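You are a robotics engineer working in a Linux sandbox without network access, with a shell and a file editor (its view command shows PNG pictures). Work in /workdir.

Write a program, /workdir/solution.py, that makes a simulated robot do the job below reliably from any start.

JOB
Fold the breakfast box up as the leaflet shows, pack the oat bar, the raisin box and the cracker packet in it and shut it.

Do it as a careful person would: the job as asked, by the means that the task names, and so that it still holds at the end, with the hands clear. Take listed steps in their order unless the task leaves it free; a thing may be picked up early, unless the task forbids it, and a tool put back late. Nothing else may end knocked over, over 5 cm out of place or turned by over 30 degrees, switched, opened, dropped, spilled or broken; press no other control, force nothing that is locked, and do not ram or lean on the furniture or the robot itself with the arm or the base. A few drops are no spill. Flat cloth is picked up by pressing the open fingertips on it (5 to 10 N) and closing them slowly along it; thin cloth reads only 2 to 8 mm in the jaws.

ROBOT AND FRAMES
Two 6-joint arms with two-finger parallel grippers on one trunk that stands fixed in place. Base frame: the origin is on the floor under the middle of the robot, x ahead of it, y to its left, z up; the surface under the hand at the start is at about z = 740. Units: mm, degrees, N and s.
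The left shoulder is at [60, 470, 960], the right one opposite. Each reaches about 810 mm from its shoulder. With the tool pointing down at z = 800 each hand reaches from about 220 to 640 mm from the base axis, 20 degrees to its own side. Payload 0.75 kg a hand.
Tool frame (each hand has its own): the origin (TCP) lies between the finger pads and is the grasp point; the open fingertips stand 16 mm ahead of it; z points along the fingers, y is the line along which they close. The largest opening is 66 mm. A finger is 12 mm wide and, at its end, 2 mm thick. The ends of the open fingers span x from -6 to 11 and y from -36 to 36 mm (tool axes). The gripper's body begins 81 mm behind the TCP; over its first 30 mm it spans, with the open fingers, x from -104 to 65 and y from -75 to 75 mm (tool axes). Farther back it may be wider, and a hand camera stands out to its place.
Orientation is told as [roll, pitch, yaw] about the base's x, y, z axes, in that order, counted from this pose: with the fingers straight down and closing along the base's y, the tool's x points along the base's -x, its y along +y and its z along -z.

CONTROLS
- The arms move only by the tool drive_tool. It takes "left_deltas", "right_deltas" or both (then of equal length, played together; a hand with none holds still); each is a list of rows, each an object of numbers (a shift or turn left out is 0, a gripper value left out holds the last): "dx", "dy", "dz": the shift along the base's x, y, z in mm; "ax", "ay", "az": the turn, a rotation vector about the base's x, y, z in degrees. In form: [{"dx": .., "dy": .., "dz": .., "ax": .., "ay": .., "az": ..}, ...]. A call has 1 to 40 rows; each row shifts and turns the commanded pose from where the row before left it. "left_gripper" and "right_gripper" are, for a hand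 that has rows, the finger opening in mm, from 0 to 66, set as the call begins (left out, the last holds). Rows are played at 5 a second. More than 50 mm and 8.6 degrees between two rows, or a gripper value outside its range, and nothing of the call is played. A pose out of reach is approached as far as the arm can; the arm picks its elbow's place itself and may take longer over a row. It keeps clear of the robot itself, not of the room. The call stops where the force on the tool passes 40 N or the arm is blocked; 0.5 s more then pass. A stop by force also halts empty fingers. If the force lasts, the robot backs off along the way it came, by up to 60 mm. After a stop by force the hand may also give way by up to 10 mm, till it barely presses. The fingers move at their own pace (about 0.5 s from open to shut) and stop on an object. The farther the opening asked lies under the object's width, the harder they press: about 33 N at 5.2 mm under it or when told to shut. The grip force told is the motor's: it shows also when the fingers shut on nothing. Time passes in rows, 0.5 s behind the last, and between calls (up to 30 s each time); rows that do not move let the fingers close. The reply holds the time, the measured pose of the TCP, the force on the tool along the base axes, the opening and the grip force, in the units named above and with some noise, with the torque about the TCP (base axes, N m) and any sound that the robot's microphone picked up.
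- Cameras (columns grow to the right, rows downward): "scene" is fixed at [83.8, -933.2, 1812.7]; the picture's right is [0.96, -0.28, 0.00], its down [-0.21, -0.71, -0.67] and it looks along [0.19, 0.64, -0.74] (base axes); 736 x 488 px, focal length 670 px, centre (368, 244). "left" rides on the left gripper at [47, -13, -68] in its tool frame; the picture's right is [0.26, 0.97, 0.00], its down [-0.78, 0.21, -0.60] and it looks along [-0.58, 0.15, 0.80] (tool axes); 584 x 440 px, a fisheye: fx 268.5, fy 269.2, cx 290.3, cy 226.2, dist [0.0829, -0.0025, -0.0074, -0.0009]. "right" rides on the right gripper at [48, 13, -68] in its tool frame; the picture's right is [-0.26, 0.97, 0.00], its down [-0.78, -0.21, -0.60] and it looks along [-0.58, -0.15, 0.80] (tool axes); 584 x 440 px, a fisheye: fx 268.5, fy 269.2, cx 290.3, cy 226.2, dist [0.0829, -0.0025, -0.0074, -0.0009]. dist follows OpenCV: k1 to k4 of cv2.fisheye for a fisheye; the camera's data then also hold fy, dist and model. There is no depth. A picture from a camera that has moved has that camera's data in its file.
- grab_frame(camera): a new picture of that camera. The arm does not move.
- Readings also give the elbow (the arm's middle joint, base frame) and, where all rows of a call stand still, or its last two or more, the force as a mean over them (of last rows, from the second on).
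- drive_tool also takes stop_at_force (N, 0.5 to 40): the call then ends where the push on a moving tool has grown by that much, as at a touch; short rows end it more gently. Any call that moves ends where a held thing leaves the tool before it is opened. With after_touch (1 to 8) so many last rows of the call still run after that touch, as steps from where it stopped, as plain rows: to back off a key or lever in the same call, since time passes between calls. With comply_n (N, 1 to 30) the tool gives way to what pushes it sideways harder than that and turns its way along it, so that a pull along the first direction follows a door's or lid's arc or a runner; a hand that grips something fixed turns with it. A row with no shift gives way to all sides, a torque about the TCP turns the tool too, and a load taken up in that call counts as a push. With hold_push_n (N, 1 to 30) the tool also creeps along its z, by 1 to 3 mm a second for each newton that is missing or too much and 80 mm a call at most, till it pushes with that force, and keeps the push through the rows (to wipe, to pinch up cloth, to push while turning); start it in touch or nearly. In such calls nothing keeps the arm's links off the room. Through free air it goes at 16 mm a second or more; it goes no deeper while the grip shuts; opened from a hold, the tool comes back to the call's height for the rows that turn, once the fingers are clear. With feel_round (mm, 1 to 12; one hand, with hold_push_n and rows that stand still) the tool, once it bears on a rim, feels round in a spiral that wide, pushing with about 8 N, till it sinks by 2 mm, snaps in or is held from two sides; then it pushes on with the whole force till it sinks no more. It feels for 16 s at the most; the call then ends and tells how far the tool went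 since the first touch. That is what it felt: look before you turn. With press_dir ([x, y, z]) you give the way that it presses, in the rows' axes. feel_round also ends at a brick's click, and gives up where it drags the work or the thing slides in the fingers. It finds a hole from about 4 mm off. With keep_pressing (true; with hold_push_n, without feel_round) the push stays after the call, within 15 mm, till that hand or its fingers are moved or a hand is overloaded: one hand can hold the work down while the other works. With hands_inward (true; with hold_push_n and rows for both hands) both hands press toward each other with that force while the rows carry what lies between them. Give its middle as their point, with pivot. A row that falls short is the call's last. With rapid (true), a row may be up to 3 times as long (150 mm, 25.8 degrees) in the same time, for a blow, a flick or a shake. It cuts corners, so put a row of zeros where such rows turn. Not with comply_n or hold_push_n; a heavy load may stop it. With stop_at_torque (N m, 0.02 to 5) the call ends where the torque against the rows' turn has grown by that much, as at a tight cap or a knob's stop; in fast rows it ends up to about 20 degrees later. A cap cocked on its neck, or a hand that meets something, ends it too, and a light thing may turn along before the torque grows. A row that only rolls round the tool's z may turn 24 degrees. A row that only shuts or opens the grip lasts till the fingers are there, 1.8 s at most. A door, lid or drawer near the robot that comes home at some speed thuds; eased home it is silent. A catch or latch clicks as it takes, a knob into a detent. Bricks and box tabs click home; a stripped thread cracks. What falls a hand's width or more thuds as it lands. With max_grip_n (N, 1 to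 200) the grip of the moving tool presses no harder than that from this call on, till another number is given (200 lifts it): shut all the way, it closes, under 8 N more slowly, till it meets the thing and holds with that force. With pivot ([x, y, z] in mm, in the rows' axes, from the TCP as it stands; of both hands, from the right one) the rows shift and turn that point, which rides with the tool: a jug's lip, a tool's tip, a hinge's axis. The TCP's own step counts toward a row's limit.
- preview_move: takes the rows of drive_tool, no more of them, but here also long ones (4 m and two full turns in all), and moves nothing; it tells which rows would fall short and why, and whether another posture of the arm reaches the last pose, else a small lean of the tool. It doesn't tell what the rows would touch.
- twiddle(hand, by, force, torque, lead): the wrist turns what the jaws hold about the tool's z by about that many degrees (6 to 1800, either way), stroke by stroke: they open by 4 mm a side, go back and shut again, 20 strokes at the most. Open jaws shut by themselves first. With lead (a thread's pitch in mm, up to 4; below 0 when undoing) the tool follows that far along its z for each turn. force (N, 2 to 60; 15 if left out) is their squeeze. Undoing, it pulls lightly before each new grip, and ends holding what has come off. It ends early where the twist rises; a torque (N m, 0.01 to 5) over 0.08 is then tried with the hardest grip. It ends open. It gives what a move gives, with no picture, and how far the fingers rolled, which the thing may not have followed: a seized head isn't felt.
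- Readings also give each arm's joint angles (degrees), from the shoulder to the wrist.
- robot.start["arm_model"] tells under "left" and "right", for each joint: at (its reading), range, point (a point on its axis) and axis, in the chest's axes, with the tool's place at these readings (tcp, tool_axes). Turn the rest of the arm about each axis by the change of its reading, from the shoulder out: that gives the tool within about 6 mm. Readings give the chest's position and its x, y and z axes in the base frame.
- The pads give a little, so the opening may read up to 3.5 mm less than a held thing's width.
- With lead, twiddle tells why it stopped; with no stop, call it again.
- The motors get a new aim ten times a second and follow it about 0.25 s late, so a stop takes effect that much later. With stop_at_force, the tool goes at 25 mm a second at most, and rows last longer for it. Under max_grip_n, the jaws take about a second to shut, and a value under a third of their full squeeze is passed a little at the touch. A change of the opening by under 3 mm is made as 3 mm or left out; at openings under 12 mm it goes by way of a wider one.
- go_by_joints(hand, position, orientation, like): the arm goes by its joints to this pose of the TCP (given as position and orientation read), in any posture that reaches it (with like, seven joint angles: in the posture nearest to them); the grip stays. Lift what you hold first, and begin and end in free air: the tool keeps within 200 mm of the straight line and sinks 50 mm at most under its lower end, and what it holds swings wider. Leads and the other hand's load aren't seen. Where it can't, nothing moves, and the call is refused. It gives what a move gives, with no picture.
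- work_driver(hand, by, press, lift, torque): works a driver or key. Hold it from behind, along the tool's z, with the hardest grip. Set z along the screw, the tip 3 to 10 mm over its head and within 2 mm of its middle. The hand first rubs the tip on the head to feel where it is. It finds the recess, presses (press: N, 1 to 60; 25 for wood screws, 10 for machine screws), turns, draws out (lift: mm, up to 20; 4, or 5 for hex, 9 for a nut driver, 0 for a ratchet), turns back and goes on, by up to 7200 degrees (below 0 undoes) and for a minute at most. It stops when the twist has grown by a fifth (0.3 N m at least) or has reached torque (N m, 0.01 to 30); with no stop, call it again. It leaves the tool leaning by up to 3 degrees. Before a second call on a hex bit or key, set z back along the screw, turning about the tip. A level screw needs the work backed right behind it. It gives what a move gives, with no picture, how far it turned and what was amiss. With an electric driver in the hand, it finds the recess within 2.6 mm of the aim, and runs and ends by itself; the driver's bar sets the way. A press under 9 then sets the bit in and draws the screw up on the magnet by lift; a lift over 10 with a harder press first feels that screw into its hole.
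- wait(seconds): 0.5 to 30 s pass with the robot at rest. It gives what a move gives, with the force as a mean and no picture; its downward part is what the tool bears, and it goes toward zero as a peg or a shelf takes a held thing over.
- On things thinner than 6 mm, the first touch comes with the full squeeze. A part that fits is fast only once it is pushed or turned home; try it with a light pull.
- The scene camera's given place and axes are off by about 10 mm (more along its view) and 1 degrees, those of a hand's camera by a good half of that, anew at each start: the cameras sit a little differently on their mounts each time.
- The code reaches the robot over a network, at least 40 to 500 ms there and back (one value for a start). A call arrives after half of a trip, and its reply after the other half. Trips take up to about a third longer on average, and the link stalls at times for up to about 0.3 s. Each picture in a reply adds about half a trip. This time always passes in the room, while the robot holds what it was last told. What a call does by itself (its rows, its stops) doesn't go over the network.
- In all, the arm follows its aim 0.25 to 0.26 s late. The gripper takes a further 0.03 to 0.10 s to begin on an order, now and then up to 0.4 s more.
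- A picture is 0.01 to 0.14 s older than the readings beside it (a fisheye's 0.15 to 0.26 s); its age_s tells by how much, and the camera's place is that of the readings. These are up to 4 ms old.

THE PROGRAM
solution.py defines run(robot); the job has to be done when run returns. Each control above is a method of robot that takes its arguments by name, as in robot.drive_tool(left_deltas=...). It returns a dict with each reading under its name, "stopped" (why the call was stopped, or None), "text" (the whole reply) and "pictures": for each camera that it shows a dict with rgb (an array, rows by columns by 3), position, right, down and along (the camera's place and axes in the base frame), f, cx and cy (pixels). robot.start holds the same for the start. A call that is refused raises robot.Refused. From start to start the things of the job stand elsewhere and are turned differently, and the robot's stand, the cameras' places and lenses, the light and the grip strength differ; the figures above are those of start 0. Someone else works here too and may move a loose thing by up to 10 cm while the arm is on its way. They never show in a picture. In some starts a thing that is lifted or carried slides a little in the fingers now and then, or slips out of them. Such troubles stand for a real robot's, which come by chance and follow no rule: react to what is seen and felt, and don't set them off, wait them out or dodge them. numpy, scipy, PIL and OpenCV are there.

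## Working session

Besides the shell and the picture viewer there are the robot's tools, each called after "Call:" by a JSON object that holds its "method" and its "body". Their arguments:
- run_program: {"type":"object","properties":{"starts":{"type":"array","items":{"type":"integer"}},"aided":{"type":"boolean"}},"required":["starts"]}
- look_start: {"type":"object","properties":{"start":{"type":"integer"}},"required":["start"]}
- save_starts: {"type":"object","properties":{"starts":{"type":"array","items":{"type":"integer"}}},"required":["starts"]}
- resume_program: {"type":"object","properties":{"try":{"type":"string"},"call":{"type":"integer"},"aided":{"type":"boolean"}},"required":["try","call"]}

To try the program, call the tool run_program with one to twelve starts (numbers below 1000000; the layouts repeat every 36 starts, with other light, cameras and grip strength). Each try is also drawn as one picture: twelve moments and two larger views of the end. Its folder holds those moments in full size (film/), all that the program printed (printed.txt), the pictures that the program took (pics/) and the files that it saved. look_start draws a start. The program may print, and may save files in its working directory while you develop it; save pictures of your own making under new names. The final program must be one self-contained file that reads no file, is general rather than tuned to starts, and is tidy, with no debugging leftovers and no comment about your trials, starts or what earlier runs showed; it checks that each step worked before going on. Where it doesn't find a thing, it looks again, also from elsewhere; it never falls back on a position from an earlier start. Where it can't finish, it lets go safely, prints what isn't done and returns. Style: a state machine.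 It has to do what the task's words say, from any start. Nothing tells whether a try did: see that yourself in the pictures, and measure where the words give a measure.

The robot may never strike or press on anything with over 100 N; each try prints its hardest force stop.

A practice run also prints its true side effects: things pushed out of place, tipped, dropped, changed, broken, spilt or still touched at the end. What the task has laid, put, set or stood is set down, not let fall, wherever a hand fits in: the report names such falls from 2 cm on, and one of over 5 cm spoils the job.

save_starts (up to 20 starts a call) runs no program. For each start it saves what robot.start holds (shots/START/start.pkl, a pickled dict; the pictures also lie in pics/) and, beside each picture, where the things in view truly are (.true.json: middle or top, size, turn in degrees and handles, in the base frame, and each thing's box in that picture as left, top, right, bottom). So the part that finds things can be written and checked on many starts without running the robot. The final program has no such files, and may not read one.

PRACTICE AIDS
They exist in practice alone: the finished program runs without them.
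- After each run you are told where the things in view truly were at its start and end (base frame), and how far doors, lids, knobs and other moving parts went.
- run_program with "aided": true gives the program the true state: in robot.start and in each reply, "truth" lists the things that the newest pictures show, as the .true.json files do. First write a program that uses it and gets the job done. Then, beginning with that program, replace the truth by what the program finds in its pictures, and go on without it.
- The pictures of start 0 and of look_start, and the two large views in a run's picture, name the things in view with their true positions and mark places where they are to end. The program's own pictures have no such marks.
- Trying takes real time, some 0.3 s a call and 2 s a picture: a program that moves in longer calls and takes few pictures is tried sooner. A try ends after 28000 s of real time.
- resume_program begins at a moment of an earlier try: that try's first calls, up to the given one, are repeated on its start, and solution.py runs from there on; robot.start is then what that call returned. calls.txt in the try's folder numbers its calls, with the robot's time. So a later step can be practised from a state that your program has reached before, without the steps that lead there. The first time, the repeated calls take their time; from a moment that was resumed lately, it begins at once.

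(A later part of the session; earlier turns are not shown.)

Call:
{"method": "run_program", "body": {"starts": [3], "aided": true}}

```text
start 3: the program ran to its end; ended at 19 s after 13 calls; force stops 0; side effects: none; picture: runs/002_start3/film.png
truly, at the start (base frame, mm): breakfast box middle [464.0, -266.0, 741.0], turned -172.0 degrees; oat bar middle [506.0, 202.0, 750.0], turned 112.0 degrees; breakfast box inside top [464.0, -268.0, 743.0], turned -172.0 degrees; raisin box middle [305.0, 15.0, 749.0], turned -134.0 degrees; cracker packet middle [364.0, 107.0, 750.0], turned -175.0 degrees; breakfast box right side middle [344.0, -284.0, 741.0], turned to 0.0 degrees (shut 90.0, open 0.0); breakfast box right front ear middle [326.0, -158.0, 741.0], turned to -0.0 degrees (shut 90.0, open 0.0); breakfast box front wall middle [445.0, -142.0, 741.0], turned to -0.0 degrees (shut 90.0, open 0.0); breakfast box right back ear middle [363.0, -408.0, 741.0], turned to 0.0 degrees (shut 90.0, open 0.0); breakfast box back wall middle [482.0, -391.0, 741.0], turned to -0.0 degrees (shut 90.0, open 0.0); breakfast box wall top middle [441.0, -115.0, 741.0], turned to 0.0 degrees (shut 90.0, open 0.0); breakfast box inner wall middle [438.0, -88.0, 741.0], turned to 0.0 degrees (shut 90.0, open 0.0); breakfast box left side middle [583.0, -249.0, 741.0], turned to 0.0 degrees (shut 90.0, open 0.0); breakfast box left front ear middle [564.0, -123.0, 741.0], turned to -0.0 degrees (shut 90.0, open 0.0); breakfast box left back ear middle [601.0, -373.0, 741.0], turned to 0.0 degrees (shut 90.0, open 0.0); breakfast box right lid wing middle [390.0, -529.0, 741.0], turned to 0.0 degrees (shut 90.0, open 0.0)
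truly, at the end (base frame, mm): breakfast box middle [464.0, -266.0, 741.0], turned -172.0 degrees; oat bar middle [506.0, 202.0, 750.0], turned 112.0 degrees; breakfast box inside top [464.0, -268.0, 743.0], turned -172.0 degrees; raisin box middle [305.0, 15.0, 749.0], turned -134.0 degrees; cracker packet middle [364.0, 107.0, 750.0], turned -175.0 degrees; breakfast box left side middle [583.0, -249.0, 741.0], turned to 0.0 degrees (shut 90.0, open 0.0); breakfast box left front ear middle [564.0, -123.0, 741.0], turned to -0.0 degrees (shut 90.0, open 0.0); breakfast box front wall middle [445.0, -142.0, 741.0], turned to -0.0 degrees (shut 90.0, open 0.0); breakfast box wall top middle [441.0, -115.0, 741.0], turned to 0.0 degrees (shut 90.0, open 0.0); breakfast box inner wall middle [438.0, -88.0, 741.0], turned to 0.0 degrees (shut 90.0, open 0.0); breakfast box left back ear middle [601.0, -373.0, 741.0], turned to 0.0 degrees (shut 90.0, open 0.0); leaflet middle [767.0, -350.0, 873.0], turned -76.0 degrees; breakfast box back wall middle [482.0, -391.0, 741.0], turned to -0.0 degrees (shut 90.0, open 0.0); breakfast box right side middle [344.0, -284.0, 741.0], turned to 0.0 degrees (shut 90.0, open 0.0); breakfast box right front ear middle [326.0, -158.0, 741.0], turned to -0.0 degrees (shut 90.0, open 0.0); breakfast box right back ear middle [363.0, -408.0, 741.0], turned to 0.0 degrees (shut 90.0, open 0.0)
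truly, parts that move: breakfast box right side turns from 90 (shut) to 0 (open) degrees: 0 at the start, 0 to 0 on the way, 0 at the end; breakfast box right front ear turns from 90 (shut) to 0 (open) degrees: -0 at the start, -0 to -0 on the way, -0 at the end; breakfast box front wall turns from 90 (shut) to 0 (open) degrees: -0 at the start, -0 to -0 on the way, -0 at the end; breakfast box right back ear turns from 90 (shut) to 0 (open) degrees: 0 at the start, 0 to 0 on the way, 0 at the end; breakfast box back wall turns from 90 (shut) to 0 (open) degrees: -0 at the start, -0 to -0 on the way, -0 at the end; breakfast box wall top turns from 90 (shut) to 0 (open) degrees: 0 at the start, 0 to 0 on the way, 0 at the end; breakfast box inner wall turns from 90 (shut) to 0 (open) degrees: 0 at the start, 0 to 0 on the way, 0 at the end; breakfast box left side turns from 90 (shut) to 0 (open) degrees: 0 at the start, 0 to 0 on the way, 0 at the end
in box', 'centre': [305.0, 15.0, 749.0], 'size': [62.0, 42.0, 19.0], 'yaw': -134.0, 'tilt': 0, 'foot_top_z': [740.0, 759.0]}, {'name': 'cracker packet', 'centre': [364.0, 107.0, 750.0], 'size': [85.0, 50.0, 20.0], 'yaw': -175.0, 'tilt': 0, 'foot_top_z': [740.0, 760.0]}, {'name': 'breakfast box left side', 'centre': [583.0, -249.0, 741.0], 'moves': 'turns', 'axis': [0.15, -0.99, 0.0], 'pivot': [559.0, -252.0, 741.0], 'now': 0.0, 'shut_open': [90.0, 0.0]}, {'name': 'breakfast box left front ear', 'centre': [564.0, -123.0, 741.0], 'handles': [[552.0, -102.0, 741.0]], 'moves': 'turns', 'axis': [0.99, 0.15, 0.0], 'pivot': [569.0, -151.0, 741.0], 'now': -0.0, 'shut_open': [90.0, 0.0]}, {'name': 'breakfast box front wall', 'centre': [445.0, -142.0, 741.0], 'moves': 'turns', 'axis': [0.99, 0.15, 0.0], 'pivot': [449.0, -166.0, 741.0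], 'now': -0.0, 'shut_open': [90.0, 0.0]}, {'name': 'breakfast box wall top', 'centre': [441.0, -115.0, 741.0], 'moves': 'turns', 'axis': [0.99, 0.15, 0.0], 'pivot': [442.0, -118.0, 741.0], 'now': 0.0, 'shut_open': [90.0, 0.0]}, {'name': 'breakfast box inner wall', 'centre': [438.0, -88.0, 741.0], 'handles': [[435.0, -73.0, 741.0]], 'moves': 'turns', 'axis': [0.99, 0.15, 0.0], 'pivot': [441.0, -111.0, 741.0], 'now': 0.0, 'shut_open': [90.0, 0.0]}, {'name': 'breakfast box left back ear', 'centre': [601.0, -373.0, 741.0], 'handles': [[595.0, -394.0, 741.0]], 'moves': 'turns', 'axis': [-0.99, -0.15, 0.0], 'pivot': [598.0, -346.0, 741.0], 'now': 0.0, 'shut_open': [90.0, 0.0]}, {'name': 'leaflet', 'centre': [767.0, -350.0, 873.0], 'size': [420.0, 193.0, 265.0], 'yaw': -76.0, 'tilt': 0, 'foot_top_z': [740.0, 1005.0]}, {'name': 'breakfast box back wall', 'centre': [482.0, -391.0, 741.0], 'moves': 'turns', 'axis': [-0.99, -0.15, 0.0], 'pivot': [478.0, -367.0, 741.0], 'now': -0.0, 'shut_open': [90.0, 0.0]}, {'name': 'breakfast box right side', 'centre': [344.0, -284.0, 741.0], 'moves': 'turns', 'axis': [-0.15, 0.99, 0.0], 'pivot': [368.0, -280.0, 741.0], 'now': 0.0, 'shut_open': [90.0, 0.0]}, {'name': 'breakfast box right front ear', 'centre': [326.0, -158.0, 741.0], 'handles': [[327.0, -135.0, 741.0]], 'moves': 'turns', 'axis': [0.99, 0.15, 0.0], 'pivot': [329.0, -187.0, 741.0], 'now': -0.0, 'shut_open': [90.0, 0.0]}, {'name': 'breakfast box right back ear', 'centre': [363.0, -408.0, 741.0], 'handles': [[370.0, -427.0, 741.0]], 'moves': 'turns', 'axis': [-0.99, -0.15, 0.0], 'pivot': [358.0, -381.0, 741.0], 'now': 0.0, 'shut_open': [90.0, 0.0]}]
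```

```bash
cd /workdir; ls runs/002_start3 runs/002_start3/pics; head -c 3500 runs/002_start3/printed.txt; echo; cat runs/002_start3/calls.txt | cut -c1-200
```

```text
runs/002_start3:
calls.txt
film
film.png
pics
printed.txt
solution.py

runs/002_start3/pics:
000_left.json
000_left.png
000_right.json
000_right.png
000_scene.json
000_scene.png
002_right.json
002_right.png
004_right.json
004_right.png
007_right.json
007_right.png
009_right.json
009_right.png
012_right.json
012_right.png
014_right.json
014_right.png
015_scene.json
015_scene.png
/workdir/runs/002_start3 ['.link', 'solution.py', 'printed.txt', 'pics'] True
['Refused', 'start']
0.5029454231262207 time_s: 1.4
left_position: [347.8, 55.3, 1025.7]
left_orientation: [0.7, 0.6, -0.3]
left_wrist_force: [4.8, -6.1, 3.8]
left_mean force: [4.0, -6.19, 3.29]
left_ft_torque: [0.17, 0.01, 0.04]
left_width: 66.1
left_gripper_force: 0.0
left_joint angles: [55.2, 32.4, 0.0, 49.1, 0.2, 99.4, 54.9]
left_elbow: [180.8, 296.9, 1181.0]
right_position: [382.1, -269.5, 998.0]
right_orientation: [-0.2, 0.5, 0.1]
right_wrist_force: [8.6, 4.7, 1.7]
right_mean force: [8.22, 5.01, 1.05]
right_ft_torque: [-0.01, 0.18, 0.01]
right_width: 66.1
right_gripper_force: 0.1
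right_joint angles: [31.8, 5.2, 0.0, 95.4, 0.1, 79.9, 31.7]
right_elbow: [134.1, -424.0, 1253.0]
right joints allow a turn about the tool's z of: [140.0, -200.0]
chest position: [0.1, -0.0, 959.9]
chest axes: [[1.0, 0.0, 0.0], [0.0, 1.0, 0.0], [0.0, 0.0, 1.0]] []
0.7958858013153076 dict_keys(['stopped', 'text', 'taken', 'truth', 'pictures']) taken
0.807642936706543 time_s: 4.2
left_position: [347.7, 55.4, 1025.5]
left_orientation: [0.7, 0.7, -0.3]
left_wrist_force: [3.4, -5.7, 2.8]
left_mean force: [3.29, -5.17, 3.11]
left_ft_torque: [0.16, 0.05, 0.01]
left_width: 66.1
left_gripper_force: 0.1
left_joint angles: [55.2, 32.4, 0.0, 49.2, 0.2, 99.4, 54.8]
left_elbow: [180.8, 296.9, 1181.0]
right_position: [374.7, -269.0, 872.5]
right_orientation: [0.1, 29.3, -0.4]
right_wrist_force: [-8.2, -4.1, 0.4]
right_mean force: [-7.91, -3.28, -0.01]
right_ft_torque: [-0.02, -0.22, -0.02]
right_width: 66.1
right_gripper_force: 0.1
right_joint angles: [25.9, 28.9, 0.0, 90.5, 12.6, 87.4, 22.6]
right_elbow: [237.0, -384.0, 1193.9]
right joints allow a turn about the tool's z of: [150.0, -190.0]
chest position: [0.1, -0.0, 959.9]
chest axes: [[1.0, 0.0, 0.0], [0.0, 1.0, 0.0], [0.0, 0.0, 1.0]] []
0.8318641185760498 time_s: 7.5
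left_position: [347.7, 55.5, 1025.3]
left_orientation: [0.7, 0.7, -0.3]
left_wrist_force: [2.4, -3.8, 1.6]
left_mean force: [2.42, -3.74, 2.24]
left_ft_torque: [0.18, 0.03, 0.01]
left_width: 66.1
left_gripper_force: 0.2
left_joint angles: [55.2, 32.4, 0.0, 49.2, 0.2, 99.4, 54.8]
left_elbow: [180.8, 296.9, 1181.0]
right_position: [381.3, -450.0, 866.7]
right_orientation: [0.6, 30.7, -0.2]
right_wrist_force: [8.2, 0.8, -3.6]
right_mean force: [8.94, 0.51, -4.24]
right_ft_torque: [0.06, -0.23, -0.1]
right_width: 66.1
right_gripper_force: 0.1
right_joint angles: [2.4, 24.2, 0.0, 100.5, 1.9, 86.0, 2.1]
right_elbow: [237.2, -463.0, 1208.9]
right joints allow a turn about the tool's z of: [170.0, -170.0]
chest position: [0.1, -0.0, 959.9]
chest axes: [[1.0, 0.0, 0.0], [0.0, 1.0, 0.0], [0.0, 0.0, 1.0]] []
0.9820740222930908 time_s: 11.3
left_position: [347.5, 55.7, 1025.0]
left_orientation: [0.7, 0.7, -0.3]
left_wrist_force: [1.4, -3.0, 1.6]
left_mean force: [1.96, -3.1, 1.75]
left_ft_torque: [0.12, 0.02, -0.04]
left_width: 66.1
left_gripper_force: 0.1
left_joint angles: [55.2, 32.4, 0.0, 49.3, 0.2, 99.3, 54.8]
left_elbow: [180.8, 296.9, 1181.0]
right_position: [419.2, -174.0, 874.2]
right_orientation: [-1.0, 29.2, 0.3]
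right_wrist_force: [-10.0, -6.4, 0.6]
right_mean force: [-9.74, -6.28, 0.38]
right_ft_torque: [-0.06, -0.13, -0.01]
right_width: 66.1
right_gripper_force: 0.0
right_joint angles: [33.3, 45.8, 0.0, 59.3, 14.8, 100.2, 32.0]
right_elbow: [274.0, -328.9, 1125.9]
right joints allow a turn about the tool's z of: [140.0, -200.0]
chest position: [0.1, -0.0, 959.9]
chest axes:
1 1.4 s drive_tool
2 1.7 s grab_frame
3 4.2 s drive_tool
4 4.6 s grab_frame
5 7.5 s drive_tool
6 7.9 s grab_frame
7 11.3 s drive_tool
8 11.8 s grab_frame
9 15.1 s drive_tool
10 15.4 s grab_frame
11 17.7 s drive_tool
12 18.1 s grab_frame
13 18.7 s grab_frame
```

```bash
cd /workdir; cat > mont.py <<'EOF'
import sys,cv2,numpy as np,glob
def mont(files,cols=2,scale=1.0,out='/workdir/pics/m.png',rot=True):
    ims=[]
    for f in files:
        im=cv2.imread(f)
        if rot and ('_left' in f or '_right' in f): im=im[::-1,::-1].copy()
        im=cv2.resize(im,None,fx=scale,fy=scale,interpolation=cv2.INTER_AREA if scale<1 else cv2.INTER_CUBIC)
        cv2.putText(im,f.split('/')[-1][:-4],(4,14),0,0.5,(0,0,255),1)
        ims.append(im)
    h=max(i.shape[0] for i in ims); w=max(i.shape[1] for i in ims)
    rows=(len(ims)+cols-1)//cols
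    M=np.zeros((rows*h,cols*w,3),np.uint8)
    for k,im in enumerate(ims):
        M[k//cols*h:k//cols*h+im.shape[0],k%cols*w:k%cols*w+im.shape[1]]=im
    cv2.imwrite(out,M)
if __name__=='__main__':
    mont(sys.argv[3:],int(sys.argv[1]),float(sys.argv[2]))
EOF
python3 mont.py 3 1.1 runs/002_start3/pics/0{02,04,07,09,12,14}_right.png
```

```text
(no output)
```

View /workdir/pics/m.png

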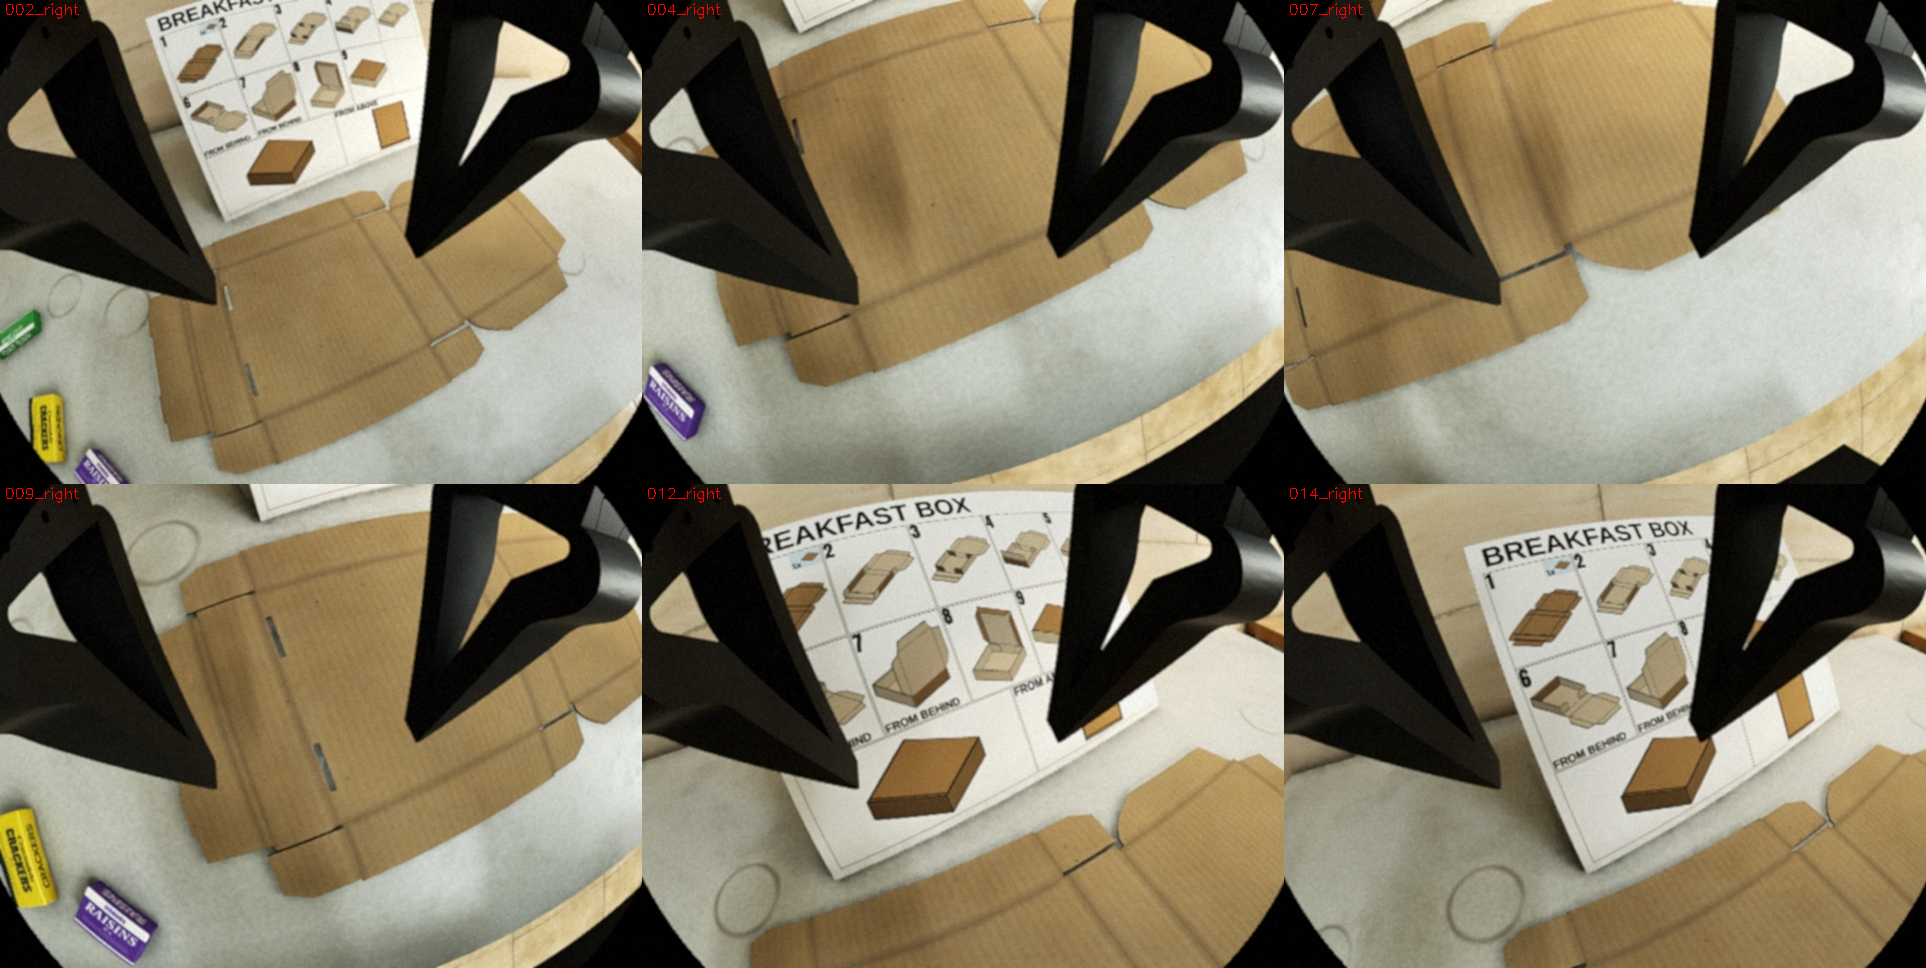

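```bash
cd /workdir; cat > t1.py <<'EOF'
import json,pickle,numpy as np,collections
acc=collections.defaultdict(list)
for i in range(20):
    T={}
    for c in ['scene','left','right']:
        for x in json.load(open(f'shots/{i}/pics/000_{c}.true.json'))['things']: T[x['name']]=x
    b=T['breakfast box']; c=np.array(b['centre'][:2])
    a=np.radians(b['yaw']+180)
    R=np.array([[np.cos(a),np.sin(a)],[-np.sin(a),np.cos(a)]])
    for n,x in T.items():
        if n.startswith('breakfast box ') or n=='leaflet':
            for k in ['centre','pivot','top']:
                if k in x: acc[n,k].append(R@(np.array(x[k][:2])-c))
            if 'handles' in x: acc[n,'h'].append(R@(np.array(x['handles'][0][:2])-c))
    if 'leaflet' in T: print(i,T['leaflet'])
for k in sorted(acc): print(k,len(acc[k]),np.mean(acc[k],0).round(1),np.std(acc[k],0).round(1))
EOF
python3 t1.py
cat > t2.py <<'EOF'
import json,cv2,numpy as np
def proj(cam,P):
    d=P-np.array(cam['position'])
    x=d@np.array(cam['right']);y=d@np.array(cam['down']);z=d@np.array(cam['along'])
    if cam.get('model')=='fisheye':
        r=np.hypot(x,y)+1e-9; th=np.arctan2(r,z);k=cam['dist']
        td=th*(1+k[0]*th**2+k[1]*th**4+k[2]*th**6+k[3]*th**8)
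        return np.stack([cam['f']*td*x/r+cam['cx'],cam['fy']*td*y/r+cam['cy']],-1)
    return np.stack([cam['f']*x/z+cam['cx'],cam['f']*y/z+cam['cy']],-1)
def rect(f,c,a,s=3):
    cam=json.load(open(f[:-4]+'.json'));im=cv2.imread(f)
    v,u=np.meshgrid(np.arange(240,-430,-1/s),np.arange(170,-170,-1/s))
    a=np.radians(a)
    P=np.stack([c[0]+u*np.cos(a)-v*np.sin(a),c[1]+u*np.sin(a)+v*np.cos(a),u*0+743],-1)
    q=proj(cam,P).astype(np.float32)
    return cv2.remap(im,q[...,0],q[...,1],cv2.INTER_CUBIC)
if __name__=='__main__':
    ims=[rect('shots/3/pics/000_scene.png',[464,-266],8.4),rect('runs/002_start3/pics/002_right.png',[464,-266],8.4)]
    for im in ims:
        for v in range(200,-430,-50): cv2.putText(im,str(v),((240-v)*3,12),0,.5,(0,0,255)); cv2.line(im,((240-v)*3,0),((240-v)*3,25),(0,0,255))
        for u in range(150,-170,-50): cv2.putText(im,str(u),(0,(170-u)*3),0,.5,(0,0,255)); cv2.line(im,(0,(170-u)*3),(25,(170-u)*3),(0,0,255))
    cv2.imwrite('pics/m.png',np.vstack(ims)[:,:2000])
EOF
python3 t2.py
```

```text
2 {'name': 'leaflet', 'centre': [688.0, -190.0, 873.0], 'size': [420.0, 193.0, 265.0], 'yaw': -90.0, 'tilt': 0, 'foot_top_z': [740.0, 1005.0], 'box': [226, 196, 512, 405]}
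7 {'name': 'leaflet', 'centre': [692.0, -207.0, 873.0], 'size': [420.0, 193.0, 265.0], 'yaw': -79.0, 'tilt': 0, 'foot_top_z': [740.0, 1005.0], 'box': [188, 216, 469, 433]}
11 {'name': 'leaflet', 'centre': [675.0, -209.0, 873.0], 'size': [420.0, 193.0, 265.0], 'yaw': -102.0, 'tilt': 0, 'foot_top_z': [740.0, 1005.0], 'box': [151, 225, 486, 443]}
19 {'name': 'leaflet', 'centre': [665.0, -170.0, 873.0], 'size': [420.0, 193.0, 265.0], 'yaw': -95.0, 'tilt': 0, 'foot_top_z': [740.0, 1005.0], 'box': [113, 253, 432, 471]}
('breakfast box back wall', 'centre') 20 [  -0.  -125.9] [0.6 0.5]
('breakfast box back wall', 'pivot') 20 [  -0.  -101.7] [0.6 0.4]
('breakfast box front wall', 'centre') 20 [ -0.2 125.7] [0.9 0.3]
('breakfast box front wall', 'pivot') 20 [-1.000e-01  1.015e+02] [0.6 0.3]
('breakfast box inner wall', 'centre') 20 [-1.0e-01  1.8e+02] [0.9 0.4]
('breakfast box inner wall', 'h') 20 [-1.000e-01  1.956e+02] [0.9 0.3]
('breakfast box inner wall', 'pivot') 20 [ -0.2 156.2] [0.7 0.4]
('breakfast box inside', 'top') 20 [-0.1 -1.8] [0.4 0.4]
('breakfast box left back ear', 'centre') 20 [ 120.4 -125.4] [0.8 0.7]
('breakfast box left back ear', 'h') 20 [ 110.7 -145.7] [1.  0.8]
('breakfast box left back ear', 'pivot') 20 [121.3 -98.3] [0.6 0.7]
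('breakfast box left front ear', 'centre') 19 [120.4 127.3] [0.5 0.8]
('breakfast box left front ear', 'h') 19 [110.7 150.1] [0.8 0.8]
('breakfast box left front ear', 'pivot') 19 [121.2  98.1] [0.5 0.8]
('breakfast box left side', 'centre') 20 [120.5  -0. ] [0.3 0.8]
('breakfast box left side', 'pivot') 20 [96.4 -0. ] [0.4 0.7]
('breakfast box lid', 'centre') 11 [  -0.5 -246.4] [1.2 0.4]
('breakfast box lid', 'pivot') 11 [  -0.4 -149.7] [0.7 0.4]
('breakfast box right back ear', 'centre') 20 [-120.6 -125.2] [0.8 0.7]
('breakfast box right back ear', 'h') 20 [-116.3 -145.8] [0.8 0.7]
('breakfast box right back ear', 'pivot') 20 [-121.4  -98.3] [0.6 0.8]
('breakfast box right front ear', 'centre') 20 [-120.7  127.3] [0.7 0.7]
('breakfast box right front ear', 'h') 20 [-116.3  150.1] [0.7 0.8]
('breakfast box right front ear', 'pivot') 20 [-121.4   98.1] [0.6 0.6]
('breakfast box right lid wing', 'centre') 6 [-110.5 -250. ] [1.1 0.7]
('breakfast box right lid wing', 'h') 6 [-123.5 -260.6] [0.9 0.8]
('breakfast box right lid wing', 'pivot') 6 [ -91.7 -246.5] [0.8 0.8]
('breakfast box right side', 'centre') 20 [-120.9   -0.2] [0.3 0.7]
('breakfast box right side', 'pivot') 20 [-96.6  -0. ] [0.4 0.7]
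('breakfast box wall top', 'centre') 20 [-1.000e-01  1.529e+02] [0.8 0.4]
('breakfast box wall top', 'pivot') 20 [ -0.2 149.7] [0.8 0.4]
('leaflet', 'centre') 4 [332.9  -6.4] [25.1 86.1]
```

View /workdir/pics/m.png

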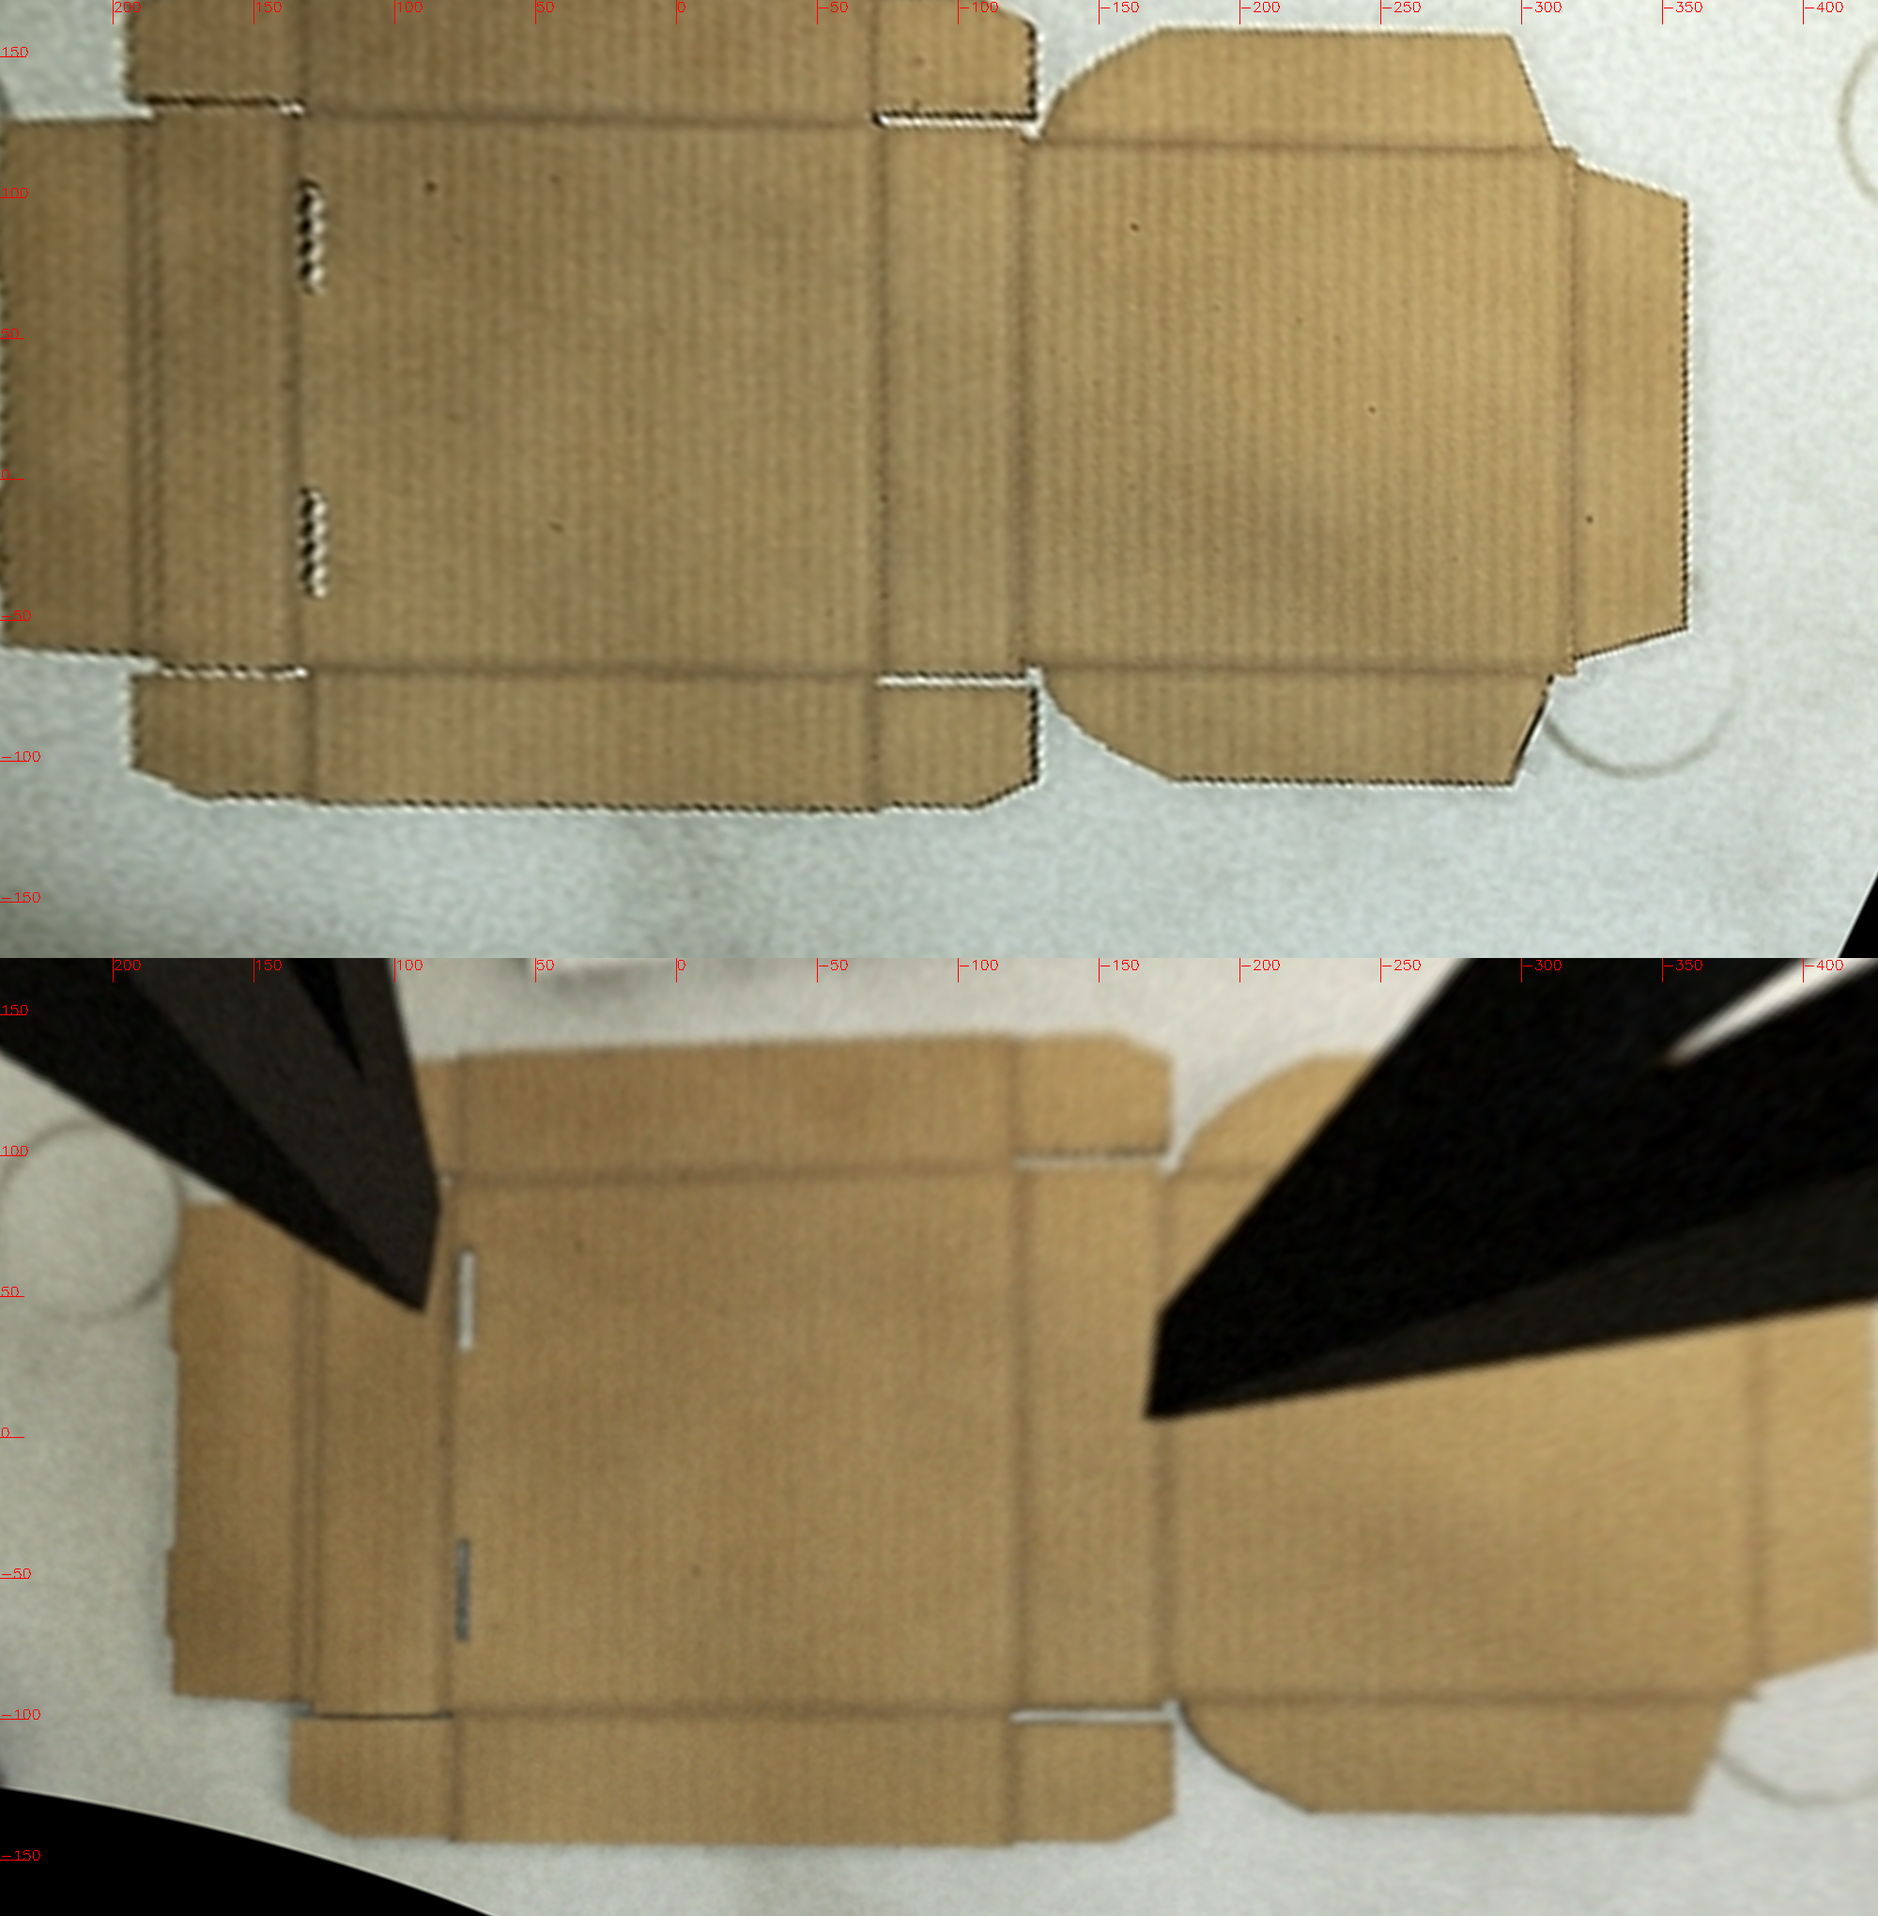

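```bash
cd /workdir; cat > solution.py <<'EOF'
import numpy as np, time, os
from scipy.spatial.transform import Rotation as Rot
K=['dx','dy','dz','ax','ay','az']
def row(*v): return dict(zip(K,map(float,v)))
def show(t,r,h='right'):
    print(t,r['time_s'],r[h+'_position'],r[h+'_orientation'],r[h+'_wrist_force'],r.get(h+'_mean force'),r[h+'_width'],r['stopped'])
def go(robot, r, hand, p, rpy, **kw):
    p0=np.array(r[hand+'_position']); R0=Rot.from_euler('xyz',r[hand+'_orientation'],degrees=True)
    R1=Rot.from_euler('xyz',rpy,degrees=True)
    d=np.array(p)-p0; w=(R1*R0.inv()).as_rotvec(degrees=True)
    n=int(max(np.linalg.norm(d)/30,np.linalg.norm(w)/6))+1
    r=robot.drive_tool(**{hand+'_deltas':[row(*np.r_[d,w]/n)]*n+[{}]*2},**kw)
    show('go',r,hand)
    return r
def run(robot):
    r=robot.start
    r=go(robot,r,'right',[330,-50,790],[0,0,0],right_gripper=0)
    for k in range(3):
        r=robot.drive_tool(right_deltas=[{}]*3); show('zero',r)
    for s in [1]*6+[-1]*8:
        r=robot.drive_tool(right_deltas=[row(s,0,0),{},{}]); show('x%d'%s,r)
    r=robot.drive_tool(right_deltas=[row(0,0,-10)]*2+[{},{}]); show('z',r)
    for k in range(12):
        r=robot.drive_tool(right_deltas=[row(0,0,-2),{},{}]); show('z-2',r)
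    for k in range(3):
        r=robot.drive_tool(right_deltas=[{}]*3); show('zero',r)
    r=robot.wait(seconds=3); show('wait',r)
    robot.grab_frame(camera='right')
    for k in range(4):
        r=robot.drive_tool(right_deltas=[row(0,5,0),{},{}]); show('y5',r); print([t['centre'] for t in r['truth'] if t['name']=='breakfast box'])
    for k in range(6):
        r=robot.drive_tool(right_deltas=[row(0,0,3),{},{}]); show('z3',r)
    r=robot.drive_tool(right_deltas=[row(0,0,20),{},{}]); show('z20',r)
    r=robot.drive_tool(right_deltas=[row(0,0,-3)]*20,stop_at_force=6); show('stop',r)
    print(r['text'])
    r=robot.drive_tool(right_deltas=[{}]*3); show('zero',r)
    r=robot.drive_tool(right_deltas=[{}]*5,hold_push_n=5,keep_pressing=True); show('push',r)
    r=robot.drive_tool(left_deltas=[{}]*3); show('zero',r)
    print(robot.preview_move(left_deltas=[row(0,-300,-250)])['text'])
    robot.grab_frame(camera='right')
EOF
```

```text
(no output)
```

Call:
{"method": "run_program", "body": {"starts": [10], "aided": true}}

```text
start 10: the program ran to its end; ended at 76 s after 53 calls; force stops 0; side effects: early box is still touched; picture: runs/003_start10/film.png
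truly, at the start (base frame, mm): breakfast box middle [335.0, -22.0, 741.0], turned 175.0 degrees; oat bar middle [253.0, 392.0, 750.0], turned -6.0 degrees; breakfast box inside top [335.0, -24.0, 743.0], turned 175.0 degrees; raisin box middle [420.0, 389.0, 749.0], turned 81.0 degrees; cracker packet middle [583.0, 158.0, 750.0], turned 11.0 degrees; breakfast box right side middle [215.0, -12.0, 741.0], turned to 0.0 degrees (shut 90.0, open 0.0); breakfast box back wall middle [324.0, -148.0, 741.0], turned to -0.0 degrees (shut 90.0, open 0.0); breakfast box front wall middle [346.0, 103.0, 741.0], turned to -0.0 degrees (shut 90.0, open 0.0); breakfast box right back ear middle [204.0, -136.0, 741.0], turned to 0.0 degrees (shut 90.0, open 0.0); breakfast box right front ear middle [226.0, 115.0, 741.0], turned to -0.0 degrees (shut 90.0, open 0.0); breakfast box wall top middle [348.0, 130.0, 741.0], turned to -0.0 degrees (shut 90.0, open 0.0); breakfast box left side middle [455.0, -33.0, 741.0], turned to 0.0 degrees (shut 90.0, open 0.0); breakfast box inner wall middle [351.0, 157.0, 741.0], turned to 0.0 degrees (shut 90.0, open 0.0); breakfast box left back ear middle [444.0, -158.0, 741.0], turned to 0.0 degrees (shut 90.0, open 0.0); breakfast box left front ear middle [466.0, 94.0, 741.0], turned to -0.0 degrees (shut 90.0, open 0.0); breakfast box lid middle [313.0, -268.0, 741.0], turned to 0.0 degrees (shut 90.0, open 0.0)
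truly, at the end (base frame, mm): breakfast box middle [341.0, -5.0, 741.0], turned 175.0 degrees; oat bar middle [253.0, 392.0, 750.0], turned -6.0 degrees; breakfast box inside top [341.0, -7.0, 743.0], turned 175.0 degrees; raisin box middle [420.0, 389.0, 749.0], turned 81.0 degrees; cracker packet middle [583.0, 158.0, 750.0], turned 11.0 degrees; breakfast box back wall middle [329.0, -131.0, 741.0], turned to 0.0 degrees (shut 90.0, open 0.0); breakfast box right side middle [221.0, 6.0, 742.0], turned to 0.2 degrees (shut 90.0, open 0.0); breakfast box left side middle [461.0, -17.0, 742.0], turned to 0.2 degrees (shut 90.0, open 0.0); breakfast box right back ear middle [209.0, -119.0, 742.0], turned to 0.1 degrees (shut 90.0, open 0.0); breakfast box front wall middle [352.0, 120.0, 742.0], turned to 0.1 degrees (shut 90.0, open 0.0); breakfast box left back ear middle [449.0, -141.0, 742.0], turned to 0.1 degrees (shut 90.0, open 0.0); breakfast box wall top middle [355.0, 147.0, 742.0], turned to -0.0 degrees (shut 90.0, open 0.0); breakfast box right front ear middle [232.0, 132.0, 742.0], turned to -0.0 degrees (shut 90.0, open 0.0); breakfast box left front ear middle [472.0, 110.0, 742.0], turned to -0.0 degrees (shut 90.0, open 0.0); breakfast box inner wall middle [357.0, 174.0, 742.0], turned to -0.0 degrees (shut 90.0, open 0.0); breakfast box lid middle [318.0, -251.0, 742.0], turned to -0.0 degrees (shut 90.0, open 0.0)
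truly, parts that move: breakfast box right side turns from 90 (shut) to 0 (open) degrees: 0 at the start, 0 to 0.2 on the way, 0.2 at the end; breakfast box back wall turns from 90 (shut) to 0 (open) degrees: -0 at the start, -0 to -0 on the way, 0 at the end; breakfast box front wall turns from 90 (shut) to 0 (open) degrees: -0 at the start, -0 to 0.2 on the way, 0.1 at the end; breakfast box right back ear turns from 90 (shut) to 0 (open) degrees: 0 at the start, 0 to 0.1 on the way, 0.1 at the end; breakfast box right front ear turns from 90 (shut) to 0 (open) degrees: -0 at the start, -0 to -0 on the way, -0 at the end; breakfast box wall top turns from 90 (shut) to 0 (open) degrees: -0 at the start, -0 to -0 on the way, -0 at the end; breakfast box left side turns from 90 (shut) to 0 (open) degrees: 0 at the start, 0 to 0.2 on the way, 0.2 at the end; breakfast box inner wall turns from 90 (shut) to 0 (open) degrees: 0 at the start, 0 to 0 on the way, -0 at the end
0]]
y5 55.1 [331.5, -44.2, 758.5] [1.0, -0.6, 0.1] [-7.0, -13.0, 16.2] [-6.5, -12.77, 16.37] 0.0 None
[[338.0, -15.0, 741.0]]
y5 56.5 [332.8, -40.0, 758.7] [0.9, -0.6, -0.1] [-5.4, -13.4, 15.7] [-5.8, -12.95, 15.4] 0.0 None
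[[340.0, -11.0, 741.0]]
y5 57.8 [334.1, -35.4, 758.8] [0.9, -0.7, -0.2] [-4.9, -13.4, 13.9] [-5.86, -12.85, 13.92] 0.0 None
[[341.0, -7.0, 741.0]]
z3 59.2 [334.1, -35.3, 758.8] [0.8, -0.6, -0.2] [-4.6, -11.5, 9.8] [-4.86, -11.75, 10.04] 0.0 None
z3 60.6 [334.1, -35.2, 758.9] [0.8, -0.6, -0.3] [-2.8, -9.8, 6.0] [-3.55, -9.27, 6.74] 0.0 None
z3 62.0 [334.0, -35.2, 758.9] [0.7, -0.6, -0.3] [1.0, -2.7, 3.0] [0.79, -2.19, 3.21] 0.0 None
z3 63.4 [327.0, -33.1, 758.7] [0.2, -0.3, 0.3] [-2.4, -4.9, 0.6] [-2.53, -4.39, 0.97] 0.0 None
z3 64.7 [326.4, -34.1, 758.8] [0.0, -0.1, 0.3] [0.1, 0.6, -1.4] [0.13, -0.07, -1.08] 0.0 None
z3 66.1 [325.9, -34.9, 759.1] [-0.2, 0.0, 0.3] [1.6, 1.5, -2.4] [1.21, 1.33, -2.8] 0.0 None
z20 67.5 [324.1, -37.8, 772.2] [-1.0, 0.5, 0.3] [1.2, 0.9, -5.2] [1.06, 1.07, -5.75] 0.0 None
stop 70.5 [325.9, -34.5, 758.9] [-0.1, 0.0, 0.3] [-0.7, 0.6, -2.2] None 0.0 stopped in row 11 (right hand): the force on the tool changed by as much as was asked; the commanded pose now lies on the row's line, as far along as the tool got
time_s: 70.5
left_position: [378.1, 392.1, 1059.0]
left_orientation: [0.4, 0.7, -0.1]
left_wrist_force: [-0.1, -0.3, 0.2]
left_ft_torque: [-0.02, -0.01, 0.01]
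left_width: 66.0
left_gripper_force: 0.1
left_joint angles: [13.9, -5.5, 0.0, 96.6, -0.2, 89.7, 13.8]
left_elbow: [88.9, 463.1, 1264.1]
right_position: [325.9, -34.5, 758.9]
right_orientation: [-0.1, 0.0, 0.3]
right_wrist_force: [-0.7, 0.6, -2.2]
right_ft_torque: [0.14, -0.14, 0.03]
right_width: 0.0
right_gripper_force: 15.2
right_joint angles: [58.6, 46.8, 0.0, 76.3, 0.0, 57.1, 58.3]
right_elbow: [195.0, -248.8, 1122.0]
right joints allow a turn about the tool's z of: [110.0, -230.0]
chest position: [0.1, 0.0, 959.9]
chest axes: [[1.0, 0.0, 0.0], [0.0, 1.0, 0.0], [0.0, 0.0, 1.0]]
stopped in row 11 (right hand): the force on the tool changed by as much as was asked; the commanded pose now lies on the row's line, as far along as the tool got
zero 71.9 [326.0, -34.4, 759.1] [-0.1, 0.0, 0.3] [-0.2, 0.6, -2.3] [-0.18, -0.02, -2.03] 0.0 None
push 73.7 [327.7, -32.0, 758.6] [0.5, -0.4, 0.3] [-4.0, -7.4, 12.1] [-2.83, -4.62, 5.32] 0.0 None
zero 75.0 [327.8, -31.8, 758.6] [0.6, -0.4, 0.3] [-3.2, -4.4, 8.8] [-3.45, -5.89, 10.04] 0.0 None
every row is in reach
```

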